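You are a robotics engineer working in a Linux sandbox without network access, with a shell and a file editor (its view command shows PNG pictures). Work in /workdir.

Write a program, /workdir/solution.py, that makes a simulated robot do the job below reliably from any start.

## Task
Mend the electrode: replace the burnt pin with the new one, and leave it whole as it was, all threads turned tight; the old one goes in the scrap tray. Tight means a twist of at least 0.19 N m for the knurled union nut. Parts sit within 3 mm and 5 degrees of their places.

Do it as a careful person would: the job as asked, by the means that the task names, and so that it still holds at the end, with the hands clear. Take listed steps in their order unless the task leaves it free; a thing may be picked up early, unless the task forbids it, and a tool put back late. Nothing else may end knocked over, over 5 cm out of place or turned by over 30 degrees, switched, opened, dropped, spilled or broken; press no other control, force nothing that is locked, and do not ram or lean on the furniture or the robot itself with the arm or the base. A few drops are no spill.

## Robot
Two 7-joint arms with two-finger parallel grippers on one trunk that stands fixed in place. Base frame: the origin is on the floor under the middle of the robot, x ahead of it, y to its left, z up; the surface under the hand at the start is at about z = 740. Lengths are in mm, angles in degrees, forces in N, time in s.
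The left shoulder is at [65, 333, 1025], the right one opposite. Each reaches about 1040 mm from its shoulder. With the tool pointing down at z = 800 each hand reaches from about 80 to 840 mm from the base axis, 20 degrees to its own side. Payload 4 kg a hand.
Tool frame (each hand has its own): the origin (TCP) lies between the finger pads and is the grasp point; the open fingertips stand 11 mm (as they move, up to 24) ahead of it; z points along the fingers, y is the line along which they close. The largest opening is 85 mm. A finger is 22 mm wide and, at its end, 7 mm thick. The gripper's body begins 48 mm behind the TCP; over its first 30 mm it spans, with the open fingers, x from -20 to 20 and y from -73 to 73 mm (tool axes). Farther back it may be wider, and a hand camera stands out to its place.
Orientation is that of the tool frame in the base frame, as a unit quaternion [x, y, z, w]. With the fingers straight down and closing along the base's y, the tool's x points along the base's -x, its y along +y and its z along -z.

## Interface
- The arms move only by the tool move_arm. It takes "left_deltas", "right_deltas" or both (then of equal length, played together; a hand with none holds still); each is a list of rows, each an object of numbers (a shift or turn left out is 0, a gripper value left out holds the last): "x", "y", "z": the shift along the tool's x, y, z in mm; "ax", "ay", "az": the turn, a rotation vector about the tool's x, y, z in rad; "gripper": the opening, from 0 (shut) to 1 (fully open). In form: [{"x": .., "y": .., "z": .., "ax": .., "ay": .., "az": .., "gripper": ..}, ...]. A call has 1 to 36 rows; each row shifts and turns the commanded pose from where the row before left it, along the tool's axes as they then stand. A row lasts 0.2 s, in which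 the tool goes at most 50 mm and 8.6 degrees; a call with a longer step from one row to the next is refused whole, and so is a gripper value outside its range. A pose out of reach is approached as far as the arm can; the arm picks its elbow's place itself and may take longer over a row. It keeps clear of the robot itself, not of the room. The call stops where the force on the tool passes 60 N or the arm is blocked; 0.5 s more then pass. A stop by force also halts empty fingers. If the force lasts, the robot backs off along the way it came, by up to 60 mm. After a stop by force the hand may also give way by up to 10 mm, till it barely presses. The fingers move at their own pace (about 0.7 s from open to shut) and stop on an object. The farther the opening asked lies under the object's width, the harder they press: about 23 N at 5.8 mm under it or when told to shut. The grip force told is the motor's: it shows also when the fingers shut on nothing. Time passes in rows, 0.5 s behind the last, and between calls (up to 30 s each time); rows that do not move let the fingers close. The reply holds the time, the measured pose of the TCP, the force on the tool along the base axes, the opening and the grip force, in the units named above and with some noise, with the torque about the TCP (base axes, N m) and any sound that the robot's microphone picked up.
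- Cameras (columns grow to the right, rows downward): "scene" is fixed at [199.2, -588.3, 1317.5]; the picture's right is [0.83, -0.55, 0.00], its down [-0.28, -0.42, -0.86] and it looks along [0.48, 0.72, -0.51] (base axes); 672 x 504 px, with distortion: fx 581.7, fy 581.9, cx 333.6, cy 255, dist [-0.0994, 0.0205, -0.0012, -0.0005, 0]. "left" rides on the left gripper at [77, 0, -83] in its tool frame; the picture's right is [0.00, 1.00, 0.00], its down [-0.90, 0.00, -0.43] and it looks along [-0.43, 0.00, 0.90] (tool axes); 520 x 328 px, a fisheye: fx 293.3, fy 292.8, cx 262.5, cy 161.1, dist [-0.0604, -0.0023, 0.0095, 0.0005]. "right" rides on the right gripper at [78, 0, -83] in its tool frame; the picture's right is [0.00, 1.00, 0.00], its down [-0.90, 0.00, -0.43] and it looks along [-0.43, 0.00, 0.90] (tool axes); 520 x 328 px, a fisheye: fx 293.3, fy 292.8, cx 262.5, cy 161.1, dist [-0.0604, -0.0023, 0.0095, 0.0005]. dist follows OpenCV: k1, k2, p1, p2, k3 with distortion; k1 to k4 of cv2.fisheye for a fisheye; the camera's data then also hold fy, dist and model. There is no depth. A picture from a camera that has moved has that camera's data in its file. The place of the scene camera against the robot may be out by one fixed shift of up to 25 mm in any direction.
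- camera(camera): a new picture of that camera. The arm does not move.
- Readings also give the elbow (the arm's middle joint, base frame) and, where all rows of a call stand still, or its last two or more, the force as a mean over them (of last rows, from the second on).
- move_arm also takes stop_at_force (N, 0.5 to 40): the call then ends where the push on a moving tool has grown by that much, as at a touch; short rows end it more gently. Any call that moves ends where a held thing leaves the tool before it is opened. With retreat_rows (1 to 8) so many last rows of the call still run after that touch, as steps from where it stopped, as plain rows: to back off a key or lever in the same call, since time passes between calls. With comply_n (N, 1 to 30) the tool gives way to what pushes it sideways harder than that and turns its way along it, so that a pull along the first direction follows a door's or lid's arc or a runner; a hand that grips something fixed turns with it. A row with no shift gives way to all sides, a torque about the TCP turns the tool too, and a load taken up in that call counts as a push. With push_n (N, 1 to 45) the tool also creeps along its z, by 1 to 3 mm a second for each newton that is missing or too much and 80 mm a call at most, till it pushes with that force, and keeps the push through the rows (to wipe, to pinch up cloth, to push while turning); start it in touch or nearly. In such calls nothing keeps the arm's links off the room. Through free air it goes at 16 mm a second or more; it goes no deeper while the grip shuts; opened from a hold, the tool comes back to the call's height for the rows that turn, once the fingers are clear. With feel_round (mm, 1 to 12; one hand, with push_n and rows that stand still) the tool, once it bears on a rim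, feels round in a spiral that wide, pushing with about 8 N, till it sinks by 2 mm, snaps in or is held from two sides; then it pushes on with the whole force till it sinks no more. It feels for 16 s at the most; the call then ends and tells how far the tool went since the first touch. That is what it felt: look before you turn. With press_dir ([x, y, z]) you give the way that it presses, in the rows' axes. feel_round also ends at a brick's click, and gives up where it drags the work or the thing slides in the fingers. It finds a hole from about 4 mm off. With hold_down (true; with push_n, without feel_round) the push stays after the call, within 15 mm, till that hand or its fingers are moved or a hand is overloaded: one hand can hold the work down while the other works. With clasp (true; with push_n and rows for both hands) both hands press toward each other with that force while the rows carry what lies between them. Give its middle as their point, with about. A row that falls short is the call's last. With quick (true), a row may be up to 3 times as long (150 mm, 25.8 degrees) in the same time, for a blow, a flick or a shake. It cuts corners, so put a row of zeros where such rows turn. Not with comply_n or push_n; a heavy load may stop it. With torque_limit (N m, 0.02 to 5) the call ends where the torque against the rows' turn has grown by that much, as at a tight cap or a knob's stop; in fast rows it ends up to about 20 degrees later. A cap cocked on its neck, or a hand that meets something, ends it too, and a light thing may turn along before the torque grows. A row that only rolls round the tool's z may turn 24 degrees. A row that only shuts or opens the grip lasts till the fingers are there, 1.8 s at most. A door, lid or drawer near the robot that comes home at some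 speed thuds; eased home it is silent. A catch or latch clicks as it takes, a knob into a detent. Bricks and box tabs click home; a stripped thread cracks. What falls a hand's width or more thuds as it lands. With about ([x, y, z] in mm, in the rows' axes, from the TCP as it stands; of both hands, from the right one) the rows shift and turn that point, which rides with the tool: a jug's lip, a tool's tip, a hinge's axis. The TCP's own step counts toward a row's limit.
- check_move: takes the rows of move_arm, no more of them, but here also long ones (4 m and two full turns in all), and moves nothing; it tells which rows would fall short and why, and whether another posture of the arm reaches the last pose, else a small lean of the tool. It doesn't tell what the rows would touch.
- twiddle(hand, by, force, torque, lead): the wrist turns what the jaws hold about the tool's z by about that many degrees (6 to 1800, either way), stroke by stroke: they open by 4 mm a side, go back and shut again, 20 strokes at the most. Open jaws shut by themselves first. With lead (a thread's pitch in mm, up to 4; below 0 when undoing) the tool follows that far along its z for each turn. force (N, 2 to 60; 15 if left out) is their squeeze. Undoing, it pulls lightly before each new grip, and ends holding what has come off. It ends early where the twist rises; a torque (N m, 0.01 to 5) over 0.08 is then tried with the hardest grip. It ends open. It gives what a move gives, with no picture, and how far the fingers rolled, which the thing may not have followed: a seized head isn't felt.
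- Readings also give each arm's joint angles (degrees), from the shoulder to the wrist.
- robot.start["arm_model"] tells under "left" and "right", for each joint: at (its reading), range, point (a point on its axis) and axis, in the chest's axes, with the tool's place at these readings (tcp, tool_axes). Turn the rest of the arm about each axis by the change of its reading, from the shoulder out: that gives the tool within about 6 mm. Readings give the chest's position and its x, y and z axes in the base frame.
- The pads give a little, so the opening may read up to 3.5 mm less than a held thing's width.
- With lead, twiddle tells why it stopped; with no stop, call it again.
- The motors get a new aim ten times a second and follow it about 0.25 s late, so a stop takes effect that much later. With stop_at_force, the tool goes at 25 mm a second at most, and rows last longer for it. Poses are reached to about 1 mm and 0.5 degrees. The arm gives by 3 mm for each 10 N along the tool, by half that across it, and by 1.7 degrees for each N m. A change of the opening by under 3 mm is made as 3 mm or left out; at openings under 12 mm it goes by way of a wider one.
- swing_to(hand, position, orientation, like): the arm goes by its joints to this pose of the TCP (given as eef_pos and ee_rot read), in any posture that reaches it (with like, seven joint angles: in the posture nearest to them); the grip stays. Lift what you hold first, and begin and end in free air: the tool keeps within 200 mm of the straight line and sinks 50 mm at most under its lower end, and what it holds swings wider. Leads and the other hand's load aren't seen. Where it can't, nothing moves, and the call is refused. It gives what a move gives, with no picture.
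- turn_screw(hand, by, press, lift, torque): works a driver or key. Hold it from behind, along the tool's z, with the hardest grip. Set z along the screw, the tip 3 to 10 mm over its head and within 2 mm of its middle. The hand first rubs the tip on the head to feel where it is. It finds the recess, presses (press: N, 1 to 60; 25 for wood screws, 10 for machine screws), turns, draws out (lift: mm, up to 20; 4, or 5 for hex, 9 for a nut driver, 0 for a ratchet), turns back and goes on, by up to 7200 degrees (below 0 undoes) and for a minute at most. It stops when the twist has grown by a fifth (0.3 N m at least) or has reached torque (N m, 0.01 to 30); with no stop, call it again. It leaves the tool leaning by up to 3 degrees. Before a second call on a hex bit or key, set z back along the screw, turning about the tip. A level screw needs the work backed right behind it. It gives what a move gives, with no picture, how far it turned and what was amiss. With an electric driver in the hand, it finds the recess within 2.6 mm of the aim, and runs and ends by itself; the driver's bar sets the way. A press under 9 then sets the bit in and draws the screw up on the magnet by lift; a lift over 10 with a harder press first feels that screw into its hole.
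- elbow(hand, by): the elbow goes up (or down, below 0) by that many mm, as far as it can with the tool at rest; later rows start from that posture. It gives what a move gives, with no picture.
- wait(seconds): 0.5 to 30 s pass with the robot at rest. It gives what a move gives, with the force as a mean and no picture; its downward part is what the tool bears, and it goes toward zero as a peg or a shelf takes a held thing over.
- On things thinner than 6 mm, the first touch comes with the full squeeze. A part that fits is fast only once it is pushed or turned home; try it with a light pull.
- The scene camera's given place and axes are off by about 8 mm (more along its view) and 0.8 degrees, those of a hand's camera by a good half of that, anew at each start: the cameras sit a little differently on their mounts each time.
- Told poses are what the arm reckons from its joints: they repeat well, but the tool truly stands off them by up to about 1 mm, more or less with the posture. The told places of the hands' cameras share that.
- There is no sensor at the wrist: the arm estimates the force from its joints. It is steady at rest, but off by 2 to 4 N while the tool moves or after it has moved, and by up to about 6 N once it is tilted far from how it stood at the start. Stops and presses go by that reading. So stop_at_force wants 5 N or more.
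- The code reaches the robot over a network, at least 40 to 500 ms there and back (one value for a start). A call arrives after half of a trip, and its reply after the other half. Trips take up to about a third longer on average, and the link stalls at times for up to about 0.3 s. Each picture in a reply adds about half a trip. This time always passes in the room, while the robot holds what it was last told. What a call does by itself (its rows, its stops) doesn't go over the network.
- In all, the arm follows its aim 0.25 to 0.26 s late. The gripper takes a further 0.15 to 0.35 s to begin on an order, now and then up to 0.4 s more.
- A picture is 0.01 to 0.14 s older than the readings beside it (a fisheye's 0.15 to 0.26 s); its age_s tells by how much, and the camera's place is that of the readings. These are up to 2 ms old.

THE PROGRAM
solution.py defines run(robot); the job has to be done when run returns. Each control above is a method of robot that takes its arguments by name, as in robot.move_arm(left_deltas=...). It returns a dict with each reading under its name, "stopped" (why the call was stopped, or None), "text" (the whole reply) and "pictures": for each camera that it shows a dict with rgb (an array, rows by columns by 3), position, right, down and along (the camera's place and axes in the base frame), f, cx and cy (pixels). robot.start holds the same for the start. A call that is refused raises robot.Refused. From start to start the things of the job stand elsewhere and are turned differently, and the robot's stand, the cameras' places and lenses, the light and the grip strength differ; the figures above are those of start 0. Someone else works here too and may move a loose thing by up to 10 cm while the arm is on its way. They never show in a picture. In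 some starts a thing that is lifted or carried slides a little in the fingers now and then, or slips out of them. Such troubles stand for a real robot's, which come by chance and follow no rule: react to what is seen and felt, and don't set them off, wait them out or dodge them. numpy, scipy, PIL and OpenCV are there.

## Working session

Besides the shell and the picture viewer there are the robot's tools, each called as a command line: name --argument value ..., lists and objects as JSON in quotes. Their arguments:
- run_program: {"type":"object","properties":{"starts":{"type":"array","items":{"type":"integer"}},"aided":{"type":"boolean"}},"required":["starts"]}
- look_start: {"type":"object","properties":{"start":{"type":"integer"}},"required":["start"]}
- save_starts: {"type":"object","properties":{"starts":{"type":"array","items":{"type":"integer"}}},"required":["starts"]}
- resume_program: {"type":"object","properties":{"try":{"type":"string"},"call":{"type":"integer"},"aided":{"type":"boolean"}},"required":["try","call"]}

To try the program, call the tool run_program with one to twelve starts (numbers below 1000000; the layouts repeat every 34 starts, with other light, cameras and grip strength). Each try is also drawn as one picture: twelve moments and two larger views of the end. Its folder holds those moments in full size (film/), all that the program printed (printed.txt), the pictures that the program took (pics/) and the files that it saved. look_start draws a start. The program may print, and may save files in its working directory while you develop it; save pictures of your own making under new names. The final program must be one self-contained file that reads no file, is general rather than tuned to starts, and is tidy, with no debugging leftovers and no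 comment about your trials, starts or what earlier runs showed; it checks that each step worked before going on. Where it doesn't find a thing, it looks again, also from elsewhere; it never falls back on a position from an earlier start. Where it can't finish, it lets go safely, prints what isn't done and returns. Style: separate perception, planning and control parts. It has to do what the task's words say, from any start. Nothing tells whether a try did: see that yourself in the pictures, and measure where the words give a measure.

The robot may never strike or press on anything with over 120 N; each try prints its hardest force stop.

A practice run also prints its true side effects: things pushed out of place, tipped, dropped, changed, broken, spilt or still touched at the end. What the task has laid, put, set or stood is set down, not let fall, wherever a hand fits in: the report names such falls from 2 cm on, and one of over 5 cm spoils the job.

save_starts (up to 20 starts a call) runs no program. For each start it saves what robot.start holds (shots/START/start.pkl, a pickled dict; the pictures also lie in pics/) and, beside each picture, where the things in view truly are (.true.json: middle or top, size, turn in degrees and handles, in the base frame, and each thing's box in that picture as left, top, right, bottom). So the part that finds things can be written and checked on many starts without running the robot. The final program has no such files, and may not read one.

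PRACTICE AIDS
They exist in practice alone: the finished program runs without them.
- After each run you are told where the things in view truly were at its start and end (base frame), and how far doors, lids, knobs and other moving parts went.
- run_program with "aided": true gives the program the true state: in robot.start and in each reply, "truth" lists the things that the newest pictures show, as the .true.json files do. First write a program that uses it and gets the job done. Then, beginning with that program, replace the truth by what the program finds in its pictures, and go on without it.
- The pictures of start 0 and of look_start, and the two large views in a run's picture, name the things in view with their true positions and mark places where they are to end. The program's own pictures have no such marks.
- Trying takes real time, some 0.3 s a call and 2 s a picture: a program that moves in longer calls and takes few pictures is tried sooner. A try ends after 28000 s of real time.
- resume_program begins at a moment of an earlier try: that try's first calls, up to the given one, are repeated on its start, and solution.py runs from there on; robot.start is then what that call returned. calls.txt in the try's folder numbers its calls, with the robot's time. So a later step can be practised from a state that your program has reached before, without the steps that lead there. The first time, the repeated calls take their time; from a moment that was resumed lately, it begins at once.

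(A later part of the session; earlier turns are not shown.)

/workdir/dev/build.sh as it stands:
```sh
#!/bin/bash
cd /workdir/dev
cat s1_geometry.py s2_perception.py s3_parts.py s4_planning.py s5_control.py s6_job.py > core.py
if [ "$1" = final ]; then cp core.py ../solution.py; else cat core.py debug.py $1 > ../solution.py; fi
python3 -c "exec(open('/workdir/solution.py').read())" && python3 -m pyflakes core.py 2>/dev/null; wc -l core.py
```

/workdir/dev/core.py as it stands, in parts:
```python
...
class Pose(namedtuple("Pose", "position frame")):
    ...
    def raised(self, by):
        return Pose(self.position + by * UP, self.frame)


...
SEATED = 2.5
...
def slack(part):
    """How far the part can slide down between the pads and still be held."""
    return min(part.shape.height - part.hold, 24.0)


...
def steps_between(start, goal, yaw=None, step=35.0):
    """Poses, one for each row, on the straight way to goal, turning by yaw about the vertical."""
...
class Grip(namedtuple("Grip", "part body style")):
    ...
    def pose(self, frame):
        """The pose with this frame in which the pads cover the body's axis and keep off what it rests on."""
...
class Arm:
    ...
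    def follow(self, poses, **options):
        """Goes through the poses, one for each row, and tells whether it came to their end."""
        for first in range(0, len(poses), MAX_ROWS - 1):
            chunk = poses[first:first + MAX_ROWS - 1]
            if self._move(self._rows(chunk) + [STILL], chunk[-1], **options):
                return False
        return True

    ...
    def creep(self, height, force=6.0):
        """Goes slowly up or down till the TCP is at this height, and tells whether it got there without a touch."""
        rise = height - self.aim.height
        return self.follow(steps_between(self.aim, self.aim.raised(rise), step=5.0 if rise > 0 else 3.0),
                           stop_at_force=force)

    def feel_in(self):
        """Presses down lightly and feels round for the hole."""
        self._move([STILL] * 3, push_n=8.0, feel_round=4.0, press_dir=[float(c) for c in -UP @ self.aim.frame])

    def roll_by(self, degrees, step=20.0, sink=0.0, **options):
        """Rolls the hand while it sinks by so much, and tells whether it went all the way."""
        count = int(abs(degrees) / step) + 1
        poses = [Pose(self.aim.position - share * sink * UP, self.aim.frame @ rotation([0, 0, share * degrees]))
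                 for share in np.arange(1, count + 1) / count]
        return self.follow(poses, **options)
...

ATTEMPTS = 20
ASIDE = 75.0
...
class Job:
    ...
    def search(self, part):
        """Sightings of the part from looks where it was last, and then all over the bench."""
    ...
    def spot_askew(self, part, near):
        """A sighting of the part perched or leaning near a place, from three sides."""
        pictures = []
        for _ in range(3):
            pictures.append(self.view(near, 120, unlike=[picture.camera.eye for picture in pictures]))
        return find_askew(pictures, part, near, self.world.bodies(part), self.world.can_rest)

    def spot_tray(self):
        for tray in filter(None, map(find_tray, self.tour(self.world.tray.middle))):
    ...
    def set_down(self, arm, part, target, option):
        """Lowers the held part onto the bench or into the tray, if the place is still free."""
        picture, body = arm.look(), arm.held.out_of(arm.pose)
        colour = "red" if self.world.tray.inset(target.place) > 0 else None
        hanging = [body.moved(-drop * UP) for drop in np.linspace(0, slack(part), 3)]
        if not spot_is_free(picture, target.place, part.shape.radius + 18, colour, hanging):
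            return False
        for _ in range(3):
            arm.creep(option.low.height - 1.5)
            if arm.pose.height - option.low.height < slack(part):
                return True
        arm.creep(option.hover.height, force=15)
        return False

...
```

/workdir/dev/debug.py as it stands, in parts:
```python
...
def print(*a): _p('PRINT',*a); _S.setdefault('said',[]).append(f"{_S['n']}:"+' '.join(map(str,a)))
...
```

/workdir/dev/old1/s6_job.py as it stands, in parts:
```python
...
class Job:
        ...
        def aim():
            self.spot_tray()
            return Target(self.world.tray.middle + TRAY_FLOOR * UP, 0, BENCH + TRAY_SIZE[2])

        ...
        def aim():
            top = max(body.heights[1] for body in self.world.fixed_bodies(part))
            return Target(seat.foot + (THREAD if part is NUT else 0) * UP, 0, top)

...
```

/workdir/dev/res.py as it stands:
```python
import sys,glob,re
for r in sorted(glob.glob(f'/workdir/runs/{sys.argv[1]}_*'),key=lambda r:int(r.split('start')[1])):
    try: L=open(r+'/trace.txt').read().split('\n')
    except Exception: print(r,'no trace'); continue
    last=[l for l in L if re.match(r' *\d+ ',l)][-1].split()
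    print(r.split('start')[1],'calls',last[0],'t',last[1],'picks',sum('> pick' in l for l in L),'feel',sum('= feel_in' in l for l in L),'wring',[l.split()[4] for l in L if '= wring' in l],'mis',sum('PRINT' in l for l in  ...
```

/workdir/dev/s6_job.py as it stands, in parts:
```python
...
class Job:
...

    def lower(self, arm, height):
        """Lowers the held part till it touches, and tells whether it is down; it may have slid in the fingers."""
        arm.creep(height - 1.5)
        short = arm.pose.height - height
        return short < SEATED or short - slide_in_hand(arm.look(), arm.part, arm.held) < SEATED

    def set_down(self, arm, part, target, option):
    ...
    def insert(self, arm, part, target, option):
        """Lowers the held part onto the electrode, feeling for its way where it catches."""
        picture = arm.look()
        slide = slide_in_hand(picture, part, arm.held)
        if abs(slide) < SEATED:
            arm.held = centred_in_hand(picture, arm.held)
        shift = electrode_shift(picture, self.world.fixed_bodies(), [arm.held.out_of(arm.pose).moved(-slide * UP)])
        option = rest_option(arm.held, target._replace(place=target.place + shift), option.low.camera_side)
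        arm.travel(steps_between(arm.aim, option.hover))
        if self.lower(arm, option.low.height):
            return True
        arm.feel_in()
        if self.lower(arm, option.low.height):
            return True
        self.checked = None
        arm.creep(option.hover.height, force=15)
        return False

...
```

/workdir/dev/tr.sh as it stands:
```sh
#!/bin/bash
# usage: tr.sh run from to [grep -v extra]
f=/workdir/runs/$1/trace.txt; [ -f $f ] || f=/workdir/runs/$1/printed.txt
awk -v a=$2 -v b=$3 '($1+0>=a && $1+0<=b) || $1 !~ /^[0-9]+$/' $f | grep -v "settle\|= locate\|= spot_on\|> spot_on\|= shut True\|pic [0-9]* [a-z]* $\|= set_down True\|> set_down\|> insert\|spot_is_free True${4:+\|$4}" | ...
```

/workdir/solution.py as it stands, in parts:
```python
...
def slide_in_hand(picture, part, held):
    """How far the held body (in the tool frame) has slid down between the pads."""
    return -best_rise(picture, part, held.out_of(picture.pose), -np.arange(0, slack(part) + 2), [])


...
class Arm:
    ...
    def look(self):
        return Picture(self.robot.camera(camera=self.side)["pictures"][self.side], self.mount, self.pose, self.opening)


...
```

View /tmp/m0.png

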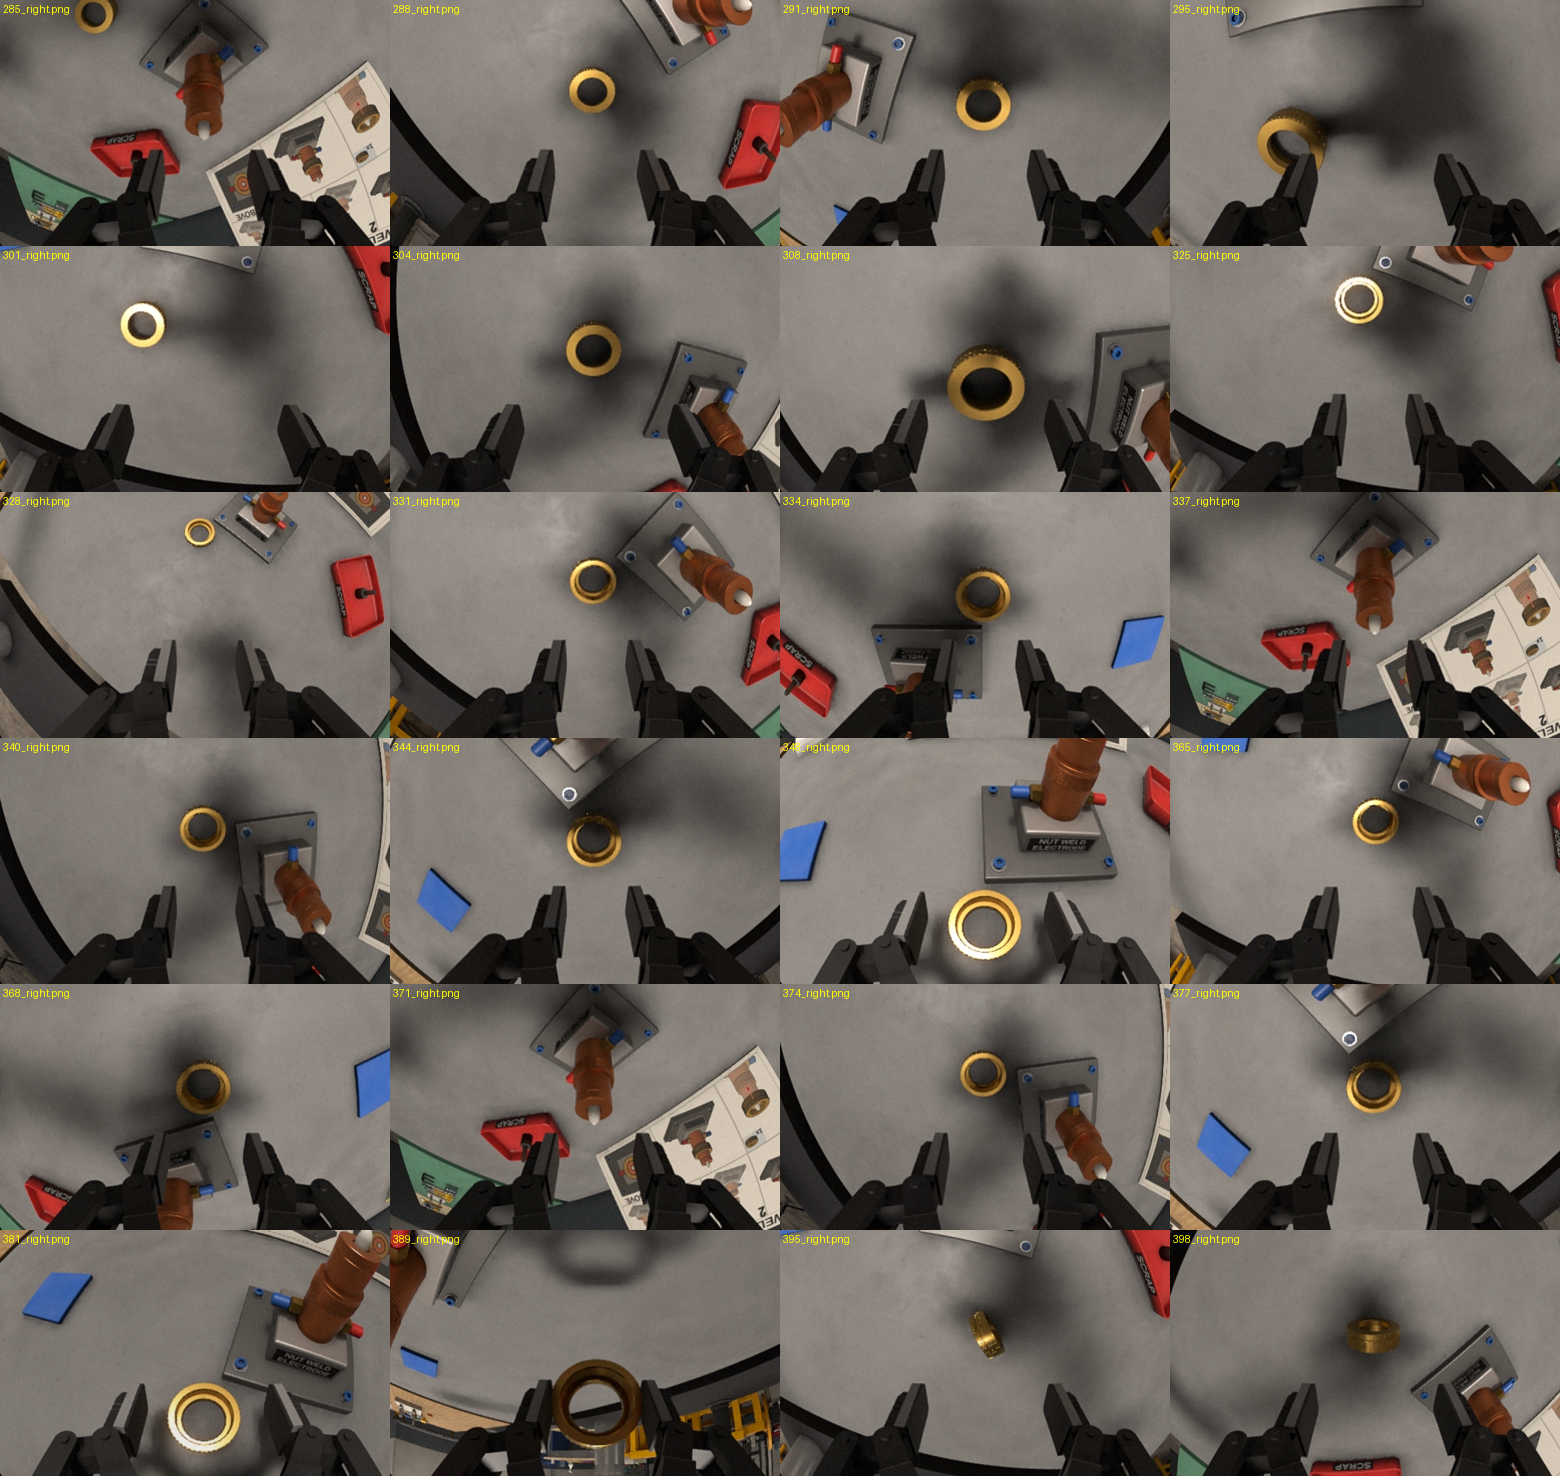

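View /tmp/m1.png

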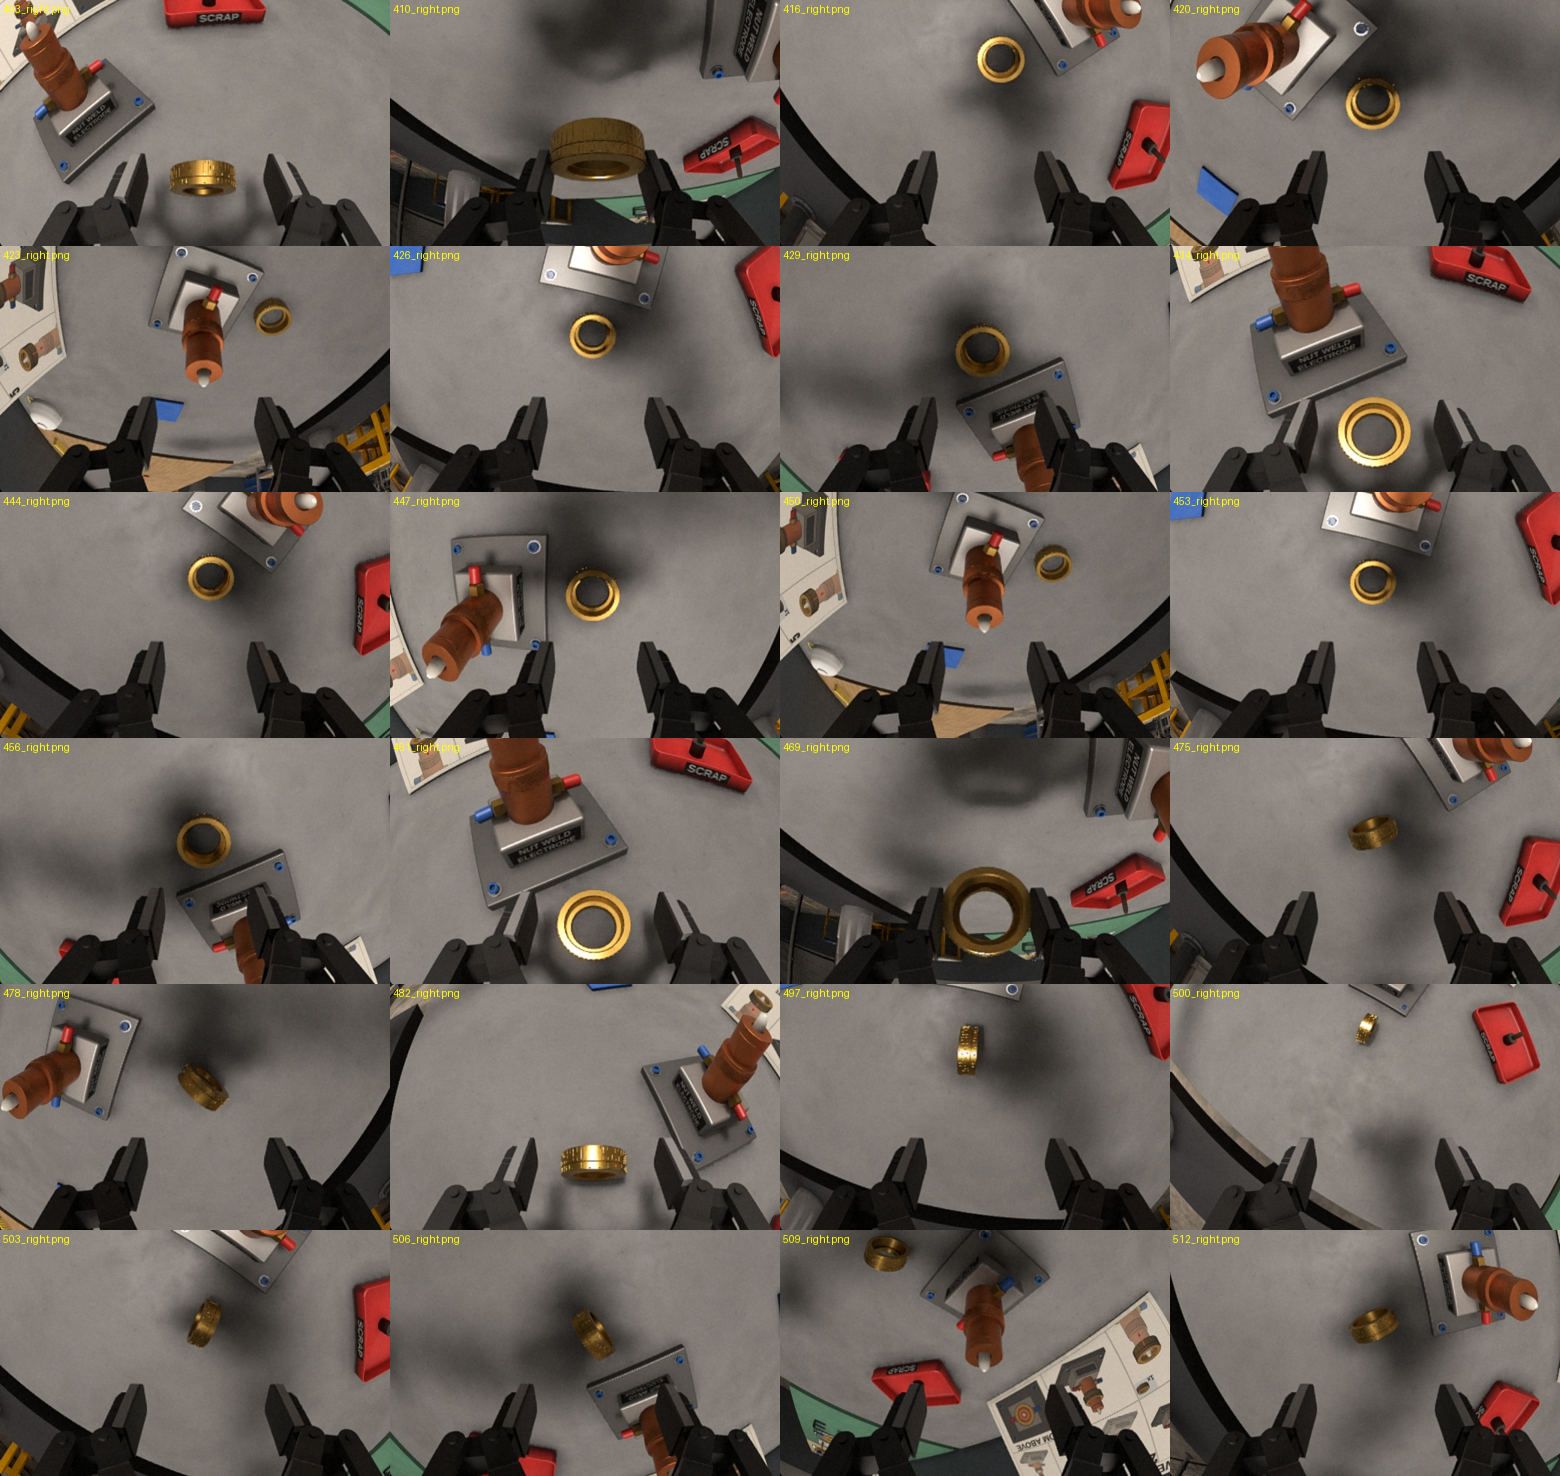

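```bash
cd /workdir/dev && python3 - <<'E'
def sub(f,old,new):
    s=open(f).read(); assert s.count(old)==1,(f,old); open(f,'w').write(s.replace(old,new))
sub('s5_control.py','''        """Goes slowly up or down till the TCP is at this height, and tells whether it got there without a touch."""
        rise = height - self.aim.height
        return self.follow(steps_between(self.aim, self.aim.raised(rise), step=5.0 if rise > 0 else 3.0),
                           stop_at_force=force)
''','''        """Goes slowly up or down till the TCP is at this height, and tells whether it got there without a touch.

        The force reading jumps as the arm moves, so a touch on the way counts only once it is felt there again."""
        touch = height
        for _ in range(3):
            rise = height - self.aim.height
            if self.follow(steps_between(self.aim, self.aim.raised(rise), step=5.0 if rise > 0 else 3.0),
                           stop_at_force=force):
                return True
            if min(abs(self.pose.height - height), abs(self.pose.height - touch)) < SEATED:
                break
            touch = self.pose.height
        return False
''')
sub('s6_job.py','''        for _ in range(3):
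            arm.creep(option.low.height - 1.5)
            if arm.pose.height - option.low.height < slack(part):
                return True
''','''        arm.creep(option.low.height - 1.5)
        if arm.pose.height - option.low.height < slack(part):
            return True
''')
sub('s6_job.py','ATTEMPTS = 20','ATTEMPTS = 30')
E
./build.sh; awk 'length>120' core.py | wc -l; cat drop.py
```

```text
1801 core.py
0


# ---- development only: lets held parts go at random moments, to practise finding them again
_rng=np.random.default_rng(SEED if 'SEED' in globals() else None)
_mv=Arm._move
def _dropping(self,rows,aim=None,**o):
    tag=_S['tag']
    if self.held is not None and len(rows)>4 and 'push_n' not in o and _S.get('drops',0)<5 and (tag.startswith(('pick','put','undo')) or _rng.random()<0.3):
        hit=np.flatnonzero(_rng.random(len(rows)-1)<0.022)
        foot=self.held.out_of(self.pose).heights[0]
        if len(hit) and not(tag.startswith(('pick','undo')) and hit[0]<4):
            k=int(hit[0]); rows=[dict(r) for r in rows[:k+3]]+[STILL]; rows[k]['gripper']=min((self.opening+6)/85,1)
            name=self.part.name; self.part=self.held=None; _S['drops']=_S.get('drops',0)+1
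            _mv(self,rows); _mv(self,[STILL]*3); self.aim=self.pose; _p('DROP',name,np.round(self.pose.position))
            raise Mishap(f'DROP {name[-6:]}')
    return _mv(self,rows,aim,**o)
Arm._move=_dropping
```

run_program --starts '[63,59,55,46,1085,1031,1032,52]' --aided true

```text
start 63: the program ran to its end; ended at 696 s after 334 calls; force stops 0; side effects: none; picture: runs/029_start63/film.png
truly, at the start (base frame, mm): new pin middle [705.0, 3.0, 772.0], turned -165.0 degrees; copper head middle [640.0, 100.0, 848.0], turned -90.0 degrees; knurled union nut middle [640.0, 100.0, 831.0], turned -90.0 degrees; burnt pin middle [640.0, 100.0, 848.0], turned -90.0 degrees; tray top [555.0, -144.0, 744.0], turned -74.0 degrees; scrap tray middle [555.0, -144.0, 755.0], turned -74.0 degrees
truly, at the end (base frame, mm): new pin middle [640.0, 100.0, 848.0], turned -160.0 degrees; copper head middle [640.0, 100.0, 848.0], turned -98.0 degrees; knurled union nut middle [640.0, 100.0, 831.0], turned -127.0 degrees; burnt pin middle [557.0, -146.0, 776.0], turned -112.0 degrees; tray top [555.0, -144.0, 744.0], turned -74.0 degrees; blue pad middle [620.0, 400.0, 744.0], turned -86.0 degrees
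228:Trying again, because the copper head is no longer where it was. 315:The union nut bore a twist of 0.41 N m.

start 59: the program ran to its end; ended at 617 s after 321 calls; force stops 0; side effects: none; picture: runs/029_start59/film.png
truly, at the start (base frame, mm): new pin middle [653.0, 137.0, 772.0], turned 157.0 degrees; copper head middle [640.0, 0.0, 848.0], turned -90.0 degrees; knurled union nut middle [640.0, 0.0, 831.0], turned -90.0 degrees; burnt pin middle [640.0, 0.0, 848.0], turned -90.0 degrees; tray top [689.0, -268.0, 744.0], turned -126.0 degrees; blue pad middle [620.0, 300.0, 744.0], turned -86.0 degrees
truly, at the end (base frame, mm): new pin middle [640.0, 0.0, 848.0], turned 145.0 degrees; insulating sleeve middle [640.0, 0.0, 849.0], turned -111.0 degrees; copper head middle [640.0, 0.0, 848.0], turned -75.0 degrees; knurled union nut middle [640.0, 0.0, 831.0], turned 164.0 degrees; burnt pin middle [692.0, -268.0, 776.0], turned -114.0 degrees; tray top [689.0, -268.0, 744.0], turned -126.0 degrees; blue pad middle [620.0, 300.0, 744.0], turned -86.0 degrees; scrap tray middle [689.0, -268.0, 755.0], turned -126.0 degrees
302:The union nut bore a twist of 0.45 N m.

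start 55: the program ran to its end; ended at 648 s after 335 calls; force stops 0; side effects: none; picture: runs/029_start55/film.png
truly, at the start (base frame, mm): new pin middle [658.0, 271.0, 772.0], turned 165.0 degrees; copper head middle [640.0, 100.0, 848.0], turned -90.0 degrees; knurled union nut middle [640.0, 100.0, 831.0], turned -90.0 degrees; burnt pin middle [640.0, 100.0, 848.0], turned -90.0 degrees; tray top [750.0, -247.0, 744.0], turned -88.0 degrees
truly, at the end (base frame, mm): new pin middle [640.0, 100.0, 848.0], turned 149.0 degrees; copper head middle [640.0, 100.0, 848.0], turned -90.0 degrees; knurled union nut middle [640.0, 100.0, 831.0], turned -137.0 degrees; burnt pin middle [754.0, -248.0, 776.0], turned -100.0 degrees; tray top [750.0, -247.0, 744.0], turned -88.0 degrees; blue pad middle [620.0, 400.0, 744.0], turned -86.0 degrees
259:Trying again, because the union nut is no longer where it was. 316:The union nut bore a twist of 0.45 N m.

start 46: the program ran to its end; ended at 688 s after 318 calls; force stops 0; side effects: none; picture: runs/029_start46/film.png
truly, at the start (base frame, mm): new pin middle [610.0, 168.0, 772.0], turned 111.0 degrees; copper head middle [690.0, -50.0, 848.0], turned -90.0 degrees; knurled union nut middle [690.0, -50.0, 831.0], turned -90.0 degrees; burnt pin middle [690.0, -50.0, 848.0], turned -90.0 degrees; tray top [628.0, -394.0, 744.0], turned -104.0 degrees; scrap tray middle [628.0, -394.0, 755.0], turned -104.0 degrees
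truly, at the end (base frame, mm): new pin middle [690.0, -50.0, 848.0], turned 113.0 degrees; copper head middle [690.0, -50.0, 848.0], turned -71.0 degrees; knurled union nut middle [690.0, -50.0, 831.0], turned 145.0 degrees; burnt pin middle [631.0, -395.0, 776.0], turned -101.0 degrees; tray top [628.0, -394.0, 744.0], turned -104.0 degrees; scrap tray middle [628.0, -394.0, 755.0], turned -104.0 degrees
299:The union nut bore a twist of 0.71 N m.

start 1085: the program ran to its end; ended at 640 s after 308 calls; force stops 0; side effects: none; picture: runs/029_start1085/film.png
truly, at the start (base frame, mm): new pin middle [589.0, 351.0, 772.0], turned 143.0 degrees; copper head middle [690.0, 50.0, 848.0], turned -90.0 degrees; knurled union nut middle [690.0, 50.0, 831.0], turned -90.0 degrees; tray top [556.0, -190.0, 744.0], turned -104.0 degrees; blue pad middle [670.0, 350.0, 744.0], turned -86.0 degrees
truly, at the end (base frame, mm): new pin middle [690.0, 50.0, 848.0], turned 97.0 degrees; copper head middle [690.0, 50.0, 848.0], turned -93.0 degrees; knurled union nut middle [690.0, 50.0, 831.0], turned 175.0 degrees; burnt pin middle [557.0, -193.0, 776.0], turned -91.0 degrees; tray top [556.0, -190.0, 744.0], turned -104.0 degrees; blue pad middle [670.0, 350.0, 744.0], turned -86.0 degrees; scrap tray middle [556.0, -190.0, 755.0], turned -104.0 degrees
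289:The union nut bore a twist of 0.51 N m.

start 1031: the program ran to its end; ended at 679 s after 324 calls; force stops 0; side effects: none; picture: runs/029_start1031/film.png
truly, at the start (base frame, mm): new pin middle [563.0, 252.0, 772.0], turned -130.0 degrees; copper head middle [690.0, 50.0, 848.0], turned -90.0 degrees; knurled union nut middle [690.0, 50.0, 831.0], turned -90.0 degrees; burnt pin middle [690.0, 50.0, 848.0], turned -90.0 degrees; tray top [771.0, -257.0, 744.0], turned -98.0 degrees; blue pad middle [670.0, 350.0, 744.0], turned -86.0 degrees
truly, at the end (base frame, mm): new pin middle [690.0, 50.0, 848.0], turned -147.0 degrees; copper head middle [690.0, 50.0, 848.0], turned -91.0 degrees; knurled union nut middle [690.0, 50.0, 831.0], turned 175.0 degrees; burnt pin middle [771.0, -261.0, 776.0], turned -96.0 degrees; tray top [771.0, -257.0, 744.0], turned -98.0 degrees; blue pad middle [670.0, 350.0, 744.0], turned -86.0 degrees
305:The union nut bore a twist of 0.39 N m.

start 1032: the program ran to its end; ended at 743 s after 367 calls; force stops 0; side effects: none; picture: runs/029_start1032/film.png
truly, at the start (base frame, mm): new pin middle [610.0, 167.0, 772.0], turned 111.0 degrees; copper head middle [690.0, -50.0, 848.0], turned -90.0 degrees; knurled union nut middle [690.0, -50.0, 831.0], turned -90.0 degrees; burnt pin middle [690.0, -50.0, 848.0], turned -90.0 degrees; tray top [628.0, -394.0, 744.0], turned -104.0 degrees
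truly, at the end (base frame, mm): new pin middle [690.0, -50.0, 848.0], turned 94.0 degrees; copper head middle [690.0, -50.0, 848.0], turned -45.0 degrees; knurled union nut middle [690.0, -50.0, 831.0], turned 174.0 degrees; burnt pin middle [632.0, -394.0, 776.0], turned -101.0 degrees; tray top [628.0, -394.0, 744.0], turned -104.0 degrees; scrap tray middle [628.0, -394.0, 755.0], turned -104.0 degrees
232:Trying again, because the copper head slipped out of the fingers. 348:The union nut bore a twist of 0.39 N m.

start 52: the program ran to its end; ended at 762 s after 345 calls; force stops 0; side effects: none; picture: runs/029_start52/film.png
truly, at the start (base frame, mm): new pin middle [739.0, 288.0, 772.0], turned 66.0 degrees; copper head middle [640.0, 100.0, 848.0], turned -90.0 degrees; knurled union nut middle [640.0, 100.0, 831.0], turned -90.0 degrees; burnt pin middle [640.0, 100.0, 848.0], turned -90.0 degrees; tray top [521.0, -250.0, 744.0], turned -99.0 degrees; blue pad middle [620.0, 400.0, 744.0], turned -86.0 degrees
truly, at the end (base frame, mm): new pin middle [640.0, 100.0, 848.0], turned -5.0 degrees; copper head middle [640.0, 100.0, 848.0], turned -90.0 degrees; knurled union nut middle [640.0, 100.0, 831.0], turned -148.0 degrees; burnt pin middle [523.0, -252.0, 776.0], turned -100.0 degrees; tray top [521.0, -250.0, 744.0], turned -99.0 degrees; blue pad middle [620.0, 400.0, 744.0], turned -86.0 degrees; scrap tray middle [521.0, -250.0, 755.0], turned -99.0 degrees
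326:The union nut bore a twist of 0.65 N m.
```

```bash
cd /workdir/dev && ./build.sh final >/dev/null; python3 res.py 029; python3 - <<'E'
import glob,re
for f in sorted(glob.glob('/workdir/runs/029_*/trace.txt')):
    L=open(f).read().split('\n'); n=0; ctx=''
    for l in L:
        if re.search(r'> (pick|put|insert|set_down|undo_nut|do_up_nut|free_hand)',l): ctx=' '.join(l.split()[3:7])
        if 'force on the tool changed' in l: n+=1; rows=re.search(r'row (\d+)',l).group(1)
        elif '= creep' in l:
            if (n and 'True' in l) or n>1: print(f.split('/')[-2],ctx,'stops',n,l.strip()[:100])
            n=0
E
```

```text
46 calls 318 t 688.2 picks 8 feel 0 wring ['0.71'] mis 1
52 calls 345 t 761.4 picks 9 feel 1 wring ['0.65'] mis 1
55 calls 335 t 647.5 picks 9 feel 0 wring ['0.45'] mis 2
59 calls 321 t 616.7 picks 8 feel 0 wring ['0.45'] mis 1
63 calls 334 t 696.2 picks 9 feel 0 wring ['0.41'] mis 2
1031 calls 324 t 678.8 picks 8 feel 0 wring ['0.39'] mis 1
1032 calls 367 t 743.4 picks 9 feel 0 wring ['0.02', '0.39'] mis 2
1085 calls 308 t 640.0 picks 8 feel 0 wring ['0.51'] mis 1
029_start1031 insert left union nut stops 1 265  542.2   = creep True [0.0s] p=[689.2, 49.5, 852.0] F=[0.3, 0.5, 5.6] T=0.14 w=52.1 j7=33.0
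029_start1085 set_down left union nut stops 2 88  208.3   = creep False [0.0s] p=[561.3, 29.9, 770.5] F=[0.9, 0.5, 1.4] T=0.03 w=50.1 j7=16.8
029_start46 insert right copper head stops 2 234  498.3   = creep False [0.0s] p=[690.1, -50.1, 868.9] F=[-0.6, -1.2, -0.1] T=0.04 w=30.8 j7=-23.
029_start52 insert left new pin stops 2 186  412.6   = creep False [0.0s] p=[639.6, 99.6, 883.1] F=[-1.4, 0.5, -0.4] T=-0.00 w=9.5 j7=-16.1
029_start52 insert left new pin stops 2 190  433.8   = creep False [0.0s] p=[639.5, 98.9, 882.3] F=[1.5, 3.4, -1.4] T=-0.00 w=9.9 j7=-16.5
029_start52 set_down left new pin stops 2 197  447.9   = creep False [0.0s] p=[599.0, 248.2, 806.1] F=[-1.3, -0.8, 0.2] T=-0.05 w=9.9 j7=4.0
029_start52 insert left new pin stops 1 218  486.3   = creep True [0.0s] p=[640.0, 99.5, 869.8] F=[-1.5, 0.7, 1.5] T=-0.01 w=9.9 j7=-34.6
029_start55 insert left new pin stops 1 193  381.7   = creep True [0.0s] p=[640.4, 100.6, 869.3] F=[-1.5, 0.5, 5.4] T=-0.04 w=10.0 j7=-31.0
029_start55 insert left sleeve ([640.38, stops 1 218  421.6   = creep True [0.0s] p=[641.0, 100.0, 869.3] F=[-2.5, -0.2, 6.1] T=-0.03 w=24.0 j7=-10.0
029_start63 insert left new pin stops 1 186  390.8   = creep True [0.0s] p=[638.5, 100.1, 871.7] F=[-0.1, 2.2, 5.9] T=0.03 w=10.0 j7=6.4
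029_start63 insert left sleeve ([639.45, stops 1 211  434.2   = creep True [0.0s] p=[639.7, 100.2, 869.3] F=[-0.5, 3.3, 5.2] T=-0.13 w=24.0 j7=1.3
029_start63 insert left union nut stops 1 278  550.6   = creep True [0.0s] p=[640.0, 100.1, 852.5] F=[-1.7, 1.5, 3.7] T=0.06 w=50.0 j7=21.2
```

```bash
cd /workdir/dev && ./tr.sh 029_start52 172 222 | cut -c1-220; ./tr.sh 029_start1085 83 96 | cut -c1-200
```

```text
 172 386.1 = reach O(low=[738.8,287,892] side=116 lean=-0) left j=[10,61,28,35,-24,86,-111] 
 173 386.1 = confirm_loose (0.68,B(mid=[738.8,287.1,772] tilt=0.0 hd=-176)) [('ew pin',[739,288,772],0,66.0)]
 173 386.1 > pick left new pin (False,1,0,0,18)
 175 390.2 = reach O(low=[738.8,287.1,793.8] side=56 lean=-0) left j=[8,62,17,39,-16,79,-53] 
 178 396.6 = creep True p=[738.7,287.5,793.7] F=[-0.8,-0.1,0.1] T=0.03 w=34.6 j7=-53.1 
 180 401.4 = creep True p=[738.7,287.7,842.3] F=[-1.2,1.1,-2.1] T=-0.07 w=9.5 j7=-53.8 
 180 401.4 > put left new pin (False,1,0,0,18)
 182 405.5 = reach O(low=[639.9,99.4,869.7] side=-2 lean=-0) left j=[25,48,8,55,-6,75,-16] 
 183 405.5 pic 33 left held B(mid=[640.3,99.2,892.1] tilt=0.2 hd=-144) in hand B(mid=[0.1,0,21.7] tilt=179.7 hd=-0)[('ew pin',[641,100,878],0,10.0)]
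 183 405.5 = slide_in_hand 13.05 [('ew pin',[641,100,878],0,10.0)]
 185 411.1 | move_arm stopped in row 14 (left hand): the force on the tool changed by as much as was asked; the commanded pose now lies on the row's line,as far along as the tool got
 186 412.6 | move_arm stopped in row 3 (left hand): the force on the tool changed by as much as was asked; the commanded pose now lies on the row's line,as far along as the tool got
 186 412.6 = creep False p=[639.6,99.6,883.1] F=[-1.4,0.5,-0.4] T=-0.00 w=9.5 j7=-16.1 
 187 412.6 pic 34 left held B(mid=[639.8,99.6,861.4] tilt=0.2 hd=-144) in hand B(mid=[0.1,0,21.7] tilt=179.7 hd=-0)[('ew pin',[640,100,848],0,9.0)]
 187 412.6 = slide_in_hand 1.24 [('ew pin',[640,100,848],0,9.0)]
 188 430.8 | move_arm the left tool went since the first touch: [0.3,-0.6,-0.8]
 188 430.8 = feel_in None p=[640,98.9,882.3] F=[0.8,3.2,7] T=0.02 w=9.9 j7=-15.4 
 189 432.3 | move_arm stopped in row 3 (left hand): the force on the tool changed by as much as was asked; the commanded pose now lies on the row's line,as far along as the tool got
 190 433.8 | move_arm stopped in row 3 (left hand): the force on the tool changed by as much as was asked; the commanded pose now lies on the row's line,as far along as the tool got
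 190 433.8 = creep False p=[639.5,98.9,882.3] F=[1.5,3.4,-1.4] T=-0.00 w=9.9 j7=-16.5 
 191 433.8 pic 35 left held B(mid=[640,99,860.6] tilt=0.8 hd=-163) in hand B(mid=[0.1,0,21.7] tilt=179.7 hd=-0)[('ew pin',[640,99,848],1,14.0)]
 191 433.8 = slide_in_hand 0.16 [('ew pin',[640,99,848],1,14.0)]
 192 437.0 = creep True p=[637.9,97.1,913.8] F=[-1.3,-0.3,-1.1] T=-0.09 w=9.9 j7=-16.3 
 192 437.0 = insert False [('ew pin',[640,99,848],1,14.0)]
 194 440.2 = reach O(low=[599.8,250,793.7] side=-8 lean=-0) left j=[11,41,5,80,-4,58,3] 
 195 440.2 pic 36 left held B(mid=[598.3,248.4,843.3] tilt=0.9 hd=9) in hand B(mid=[0.1,0,21.7] tilt=179.7 hd=-0)[('ew pin',[599,249,831],0,7.0)]
 196 446.4 | move_arm stopped in row 24 (left hand): the force on the tool changed by as much as was asked; the commanded pose now lies on the row's line,as far along as the tool got
 197 447.9 | move_arm stopped in row 3 (left hand): the force on the tool changed by as much as was asked; the commanded pose now lies on the row's line,as far along as the tool got
 197 447.9 = creep False p=[599,248.2,806.1] F=[-1.3,-0.8,0.2] T=-0.05 w=9.9 j7=4.0 
 199 451.1 > locate new pin
 201 453.3 = reach O(low=[600,250,910] side=-8 lean=-0) left j=[11,38,5,77,-3,64,2] 
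 202 453.3 = find_part [(0.71,B(mid=[599,247.2,772] tilt=0.0 hd=-48))] [('ew pin',[599,248,772],0,7.0)]
 204 459.4 = reach O(low=[599,247.2,892] side=111 lean=-0) left j=[27,42,34,79,-24,65,-101] 
 205 459.4 = confirm_loose (0.67,B(mid=[599.3,247.4,772] tilt=0.0 hd=-68)) [('ew pin',[599,248,772],0,7.0)]
 205 459.4 > pick left new pin (False,1,0,0,18)
 207 463.8 = reach O(low=[599.3,247.4,793.8] side=31 lean=-0) left j=[15,43,12,82,-10,55,-31] 
 210 470.2 = creep True p=[599.1,246.9,793.5] F=[-0.5,0.1,-0.4] T=-0.05 w=33.4 j7=-31.1 
 212 474.9 = creep True p=[599.2,247.3,842.5] F=[-1.7,-0.1,-2.2] T=-0.06 w=9.9 j7=-31.9 
 212 474.9 > put left new pin (False,1,0,0,18)
 214 478.4 = reach O(low=[639.6,99.2,869.7] side=18 lean=0) left j=[26,49,11,55,-8,76,-35] 
 215 478.4 pic 40 left held B(mid=[639.4,99,892] tilt=0.1 hd=148) in hand B(mid=[0.5,0,21.7] tilt=179.9 hd=-180)[('ew pin',[639,100,892],0,-6.0)]
 215 478.4 = slide_in_hand -0.09 [('ew pin',[639,100,892],0,-6.0)]
 217 484.2 | move_arm stopped in row 14 (left hand): the force on the tool changed by as much as was asked; the commanded pose now lies on the row's line,as far along as the tool got
 218 486.3 = creep True p=[640,99.5,869.8] F=[-1.5,0.7,1.5] T=-0.01 w=9.9 j7=-34.6 
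 218 486.3 = insert True [('ew pin',[639,100,892],0,-6.0)]
 220 489.4 > locate new pin
 222 493.0 = reach O(low=[661.4,134,939.4] side=58 lean=24) left j=[9,58,8,34,-28,97,-63] 
 83 195.2 = creep True p=[691,49.4,925.9] F=[1.4,-0.5,-1.5] T=-0.12 w=50.4 j7=-111.2 
 83 195.2 > put left union nut (False,1,0,0,18)
 85 200.8 = reach O(low=[560.3,29.8,765.4] side=-31 lean=-0) left j=[44,49,26,73,-22,61,15] 
 86 200.8 pic 13 left held B(mid=[560.7,30.6,821.2] tilt=0.2 hd=172) in hand B(mid=[-0.3,0,16.4] tilt=179.9 hd=0)[('on nut',[561,31,816],1,164.0)]
 87 206.9 | move_arm stopped in row 25 (left hand): the force on the tool changed by as much as was asked; the commanded pose now lies on the row's line,as far along as the tool got
 88 208.3 | move_arm stopped in row 3 (left hand): the force on the tool changed by as much as was asked; the commanded pose now lies on the row's line,as far along as the tool got
 88 208.3 = creep False p=[561.3,29.9,770.5] F=[0.9,0.5,1.4] T=0.03 w=50.1 j7=16.8 
 90 211.0 > locate union nut
 92 213.2 = reach O(low=[560,30,910] side=-31 lean=-0) left j=[43,44,25,68,-18,71,12] 
 93 213.2 = find_part [(0.84,B(mid=[561.3,28.6,749] tilt=0.0 hd=-14))] [('on nut',[562,30,749],0,164.0)]
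 95 218.2 = reach O(low=[561.3,28.6,869] side=89 lean=-0) left j=[55,53,53,71,-42,74,-92] 
 96 218.2 = confirm_loose (0.84,B(mid=[562,28.2,749] tilt=0.1 hd=35)) [('on nut',[562,30,749],0,164.0)]
 96 218.2 > locate copper head
```

```bash
cd /workdir/dev && python3 - <<'E'
def sub(f,old,new,n=1):
    s=open(f).read(); assert s.count(old)==n,(f,old); open(f,'w').write(s.replace(old,new))
sub('s6_job.py','''    def lower(self, arm, height):
        """Lowers the held part till it touches, and tells whether it is down; it may have slid in the fingers."""
        arm.creep(height - 1.5)
        short = arm.pose.height - height
        return short < SEATED or short - slide_in_hand(arm.look(), arm.part, arm.held) < SEATED
''','''    def lower(self, arm, height, slide):
        """Lowers the held part till it touches, and tells whether it is down.

        It was seen to have slid by slide in the fingers, and may slide farther on the way."""
        arm.creep(height - 1.5)
        short = arm.pose.height - height
        return short - max(slide, 0) < SEATED or short - slide_in_hand(arm.look(), arm.part, arm.held) < SEATED
''')
sub('s6_job.py','self.lower(arm, option.low.height)','self.lower(arm, option.low.height, slide)',2)
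E
./build.sh final; awk 'length>120' ../solution.py | wc -l; cp ../solution.py final_v3.py; diff final_v2.py final_v3.py
```

```text
1803 core.py
0
1310,1313c1310,1322
<         """Goes slowly up or down till the TCP is at this height, and tells whether it got there without a touch."""
<         rise = height - self.aim.height
<         return self.follow(steps_between(self.aim, self.aim.raised(rise), step=5.0 if rise > 0 else 3.0),
<                            stop_at_force=force)
---
>         """Goes slowly up or down till the TCP is at this height, and tells whether it got there without a touch.
> 
>         The force reading jumps as the arm moves, so a touch on the way counts only once it is felt there again."""
>         touch = height
>         for _ in range(3):
>             rise = height - self.aim.height
>             if self.follow(steps_between(self.aim, self.aim.raised(rise), step=5.0 if rise > 0 else 3.0),
>                            stop_at_force=force):
>                 return True
>             if min(abs(self.pose.height - height), abs(self.pose.height - touch)) < SEATED:
>                 break
>             touch = self.pose.height
>         return False
1359c1368
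< ATTEMPTS = 20
---
> ATTEMPTS = 30
1592,1593c1601,1604
<     def lower(self, arm, height):
<         """Lowers the held part till it touches, and tells whether it is down; it may have slid in the fingers."""
---
>     def lower(self, arm, height, slide):
>         """Lowers the held part till it touches, and tells whether it is down.
> 
>         It was seen to have slid by slide in the fingers, and may slide farther on the way."""
1596c1607
<         return short < SEATED or short - slide_in_hand(arm.look(), arm.part, arm.held) < SEATED
---
>         return short - max(slide, 0) < SEATED or short - slide_in_hand(arm.look(), arm.part, arm.held) < SEATED
1605,1608c1616,1618
<         for _ in range(3):
<             arm.creep(option.low.height - 1.5)
<             if arm.pose.height - option.low.height < slack(part):
<                 return True
---
>         arm.creep(option.low.height - 1.5)
>         if arm.pose.height - option.low.height < slack(part):
>             return True
1621c1631
<         if self.lower(arm, option.low.height):
---
>         if self.lower(arm, option.low.height, slide):
1624c1634
<         if self.lower(arm, option.low.height):
---
>         if self.lower(arm, option.low.height, slide):
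```

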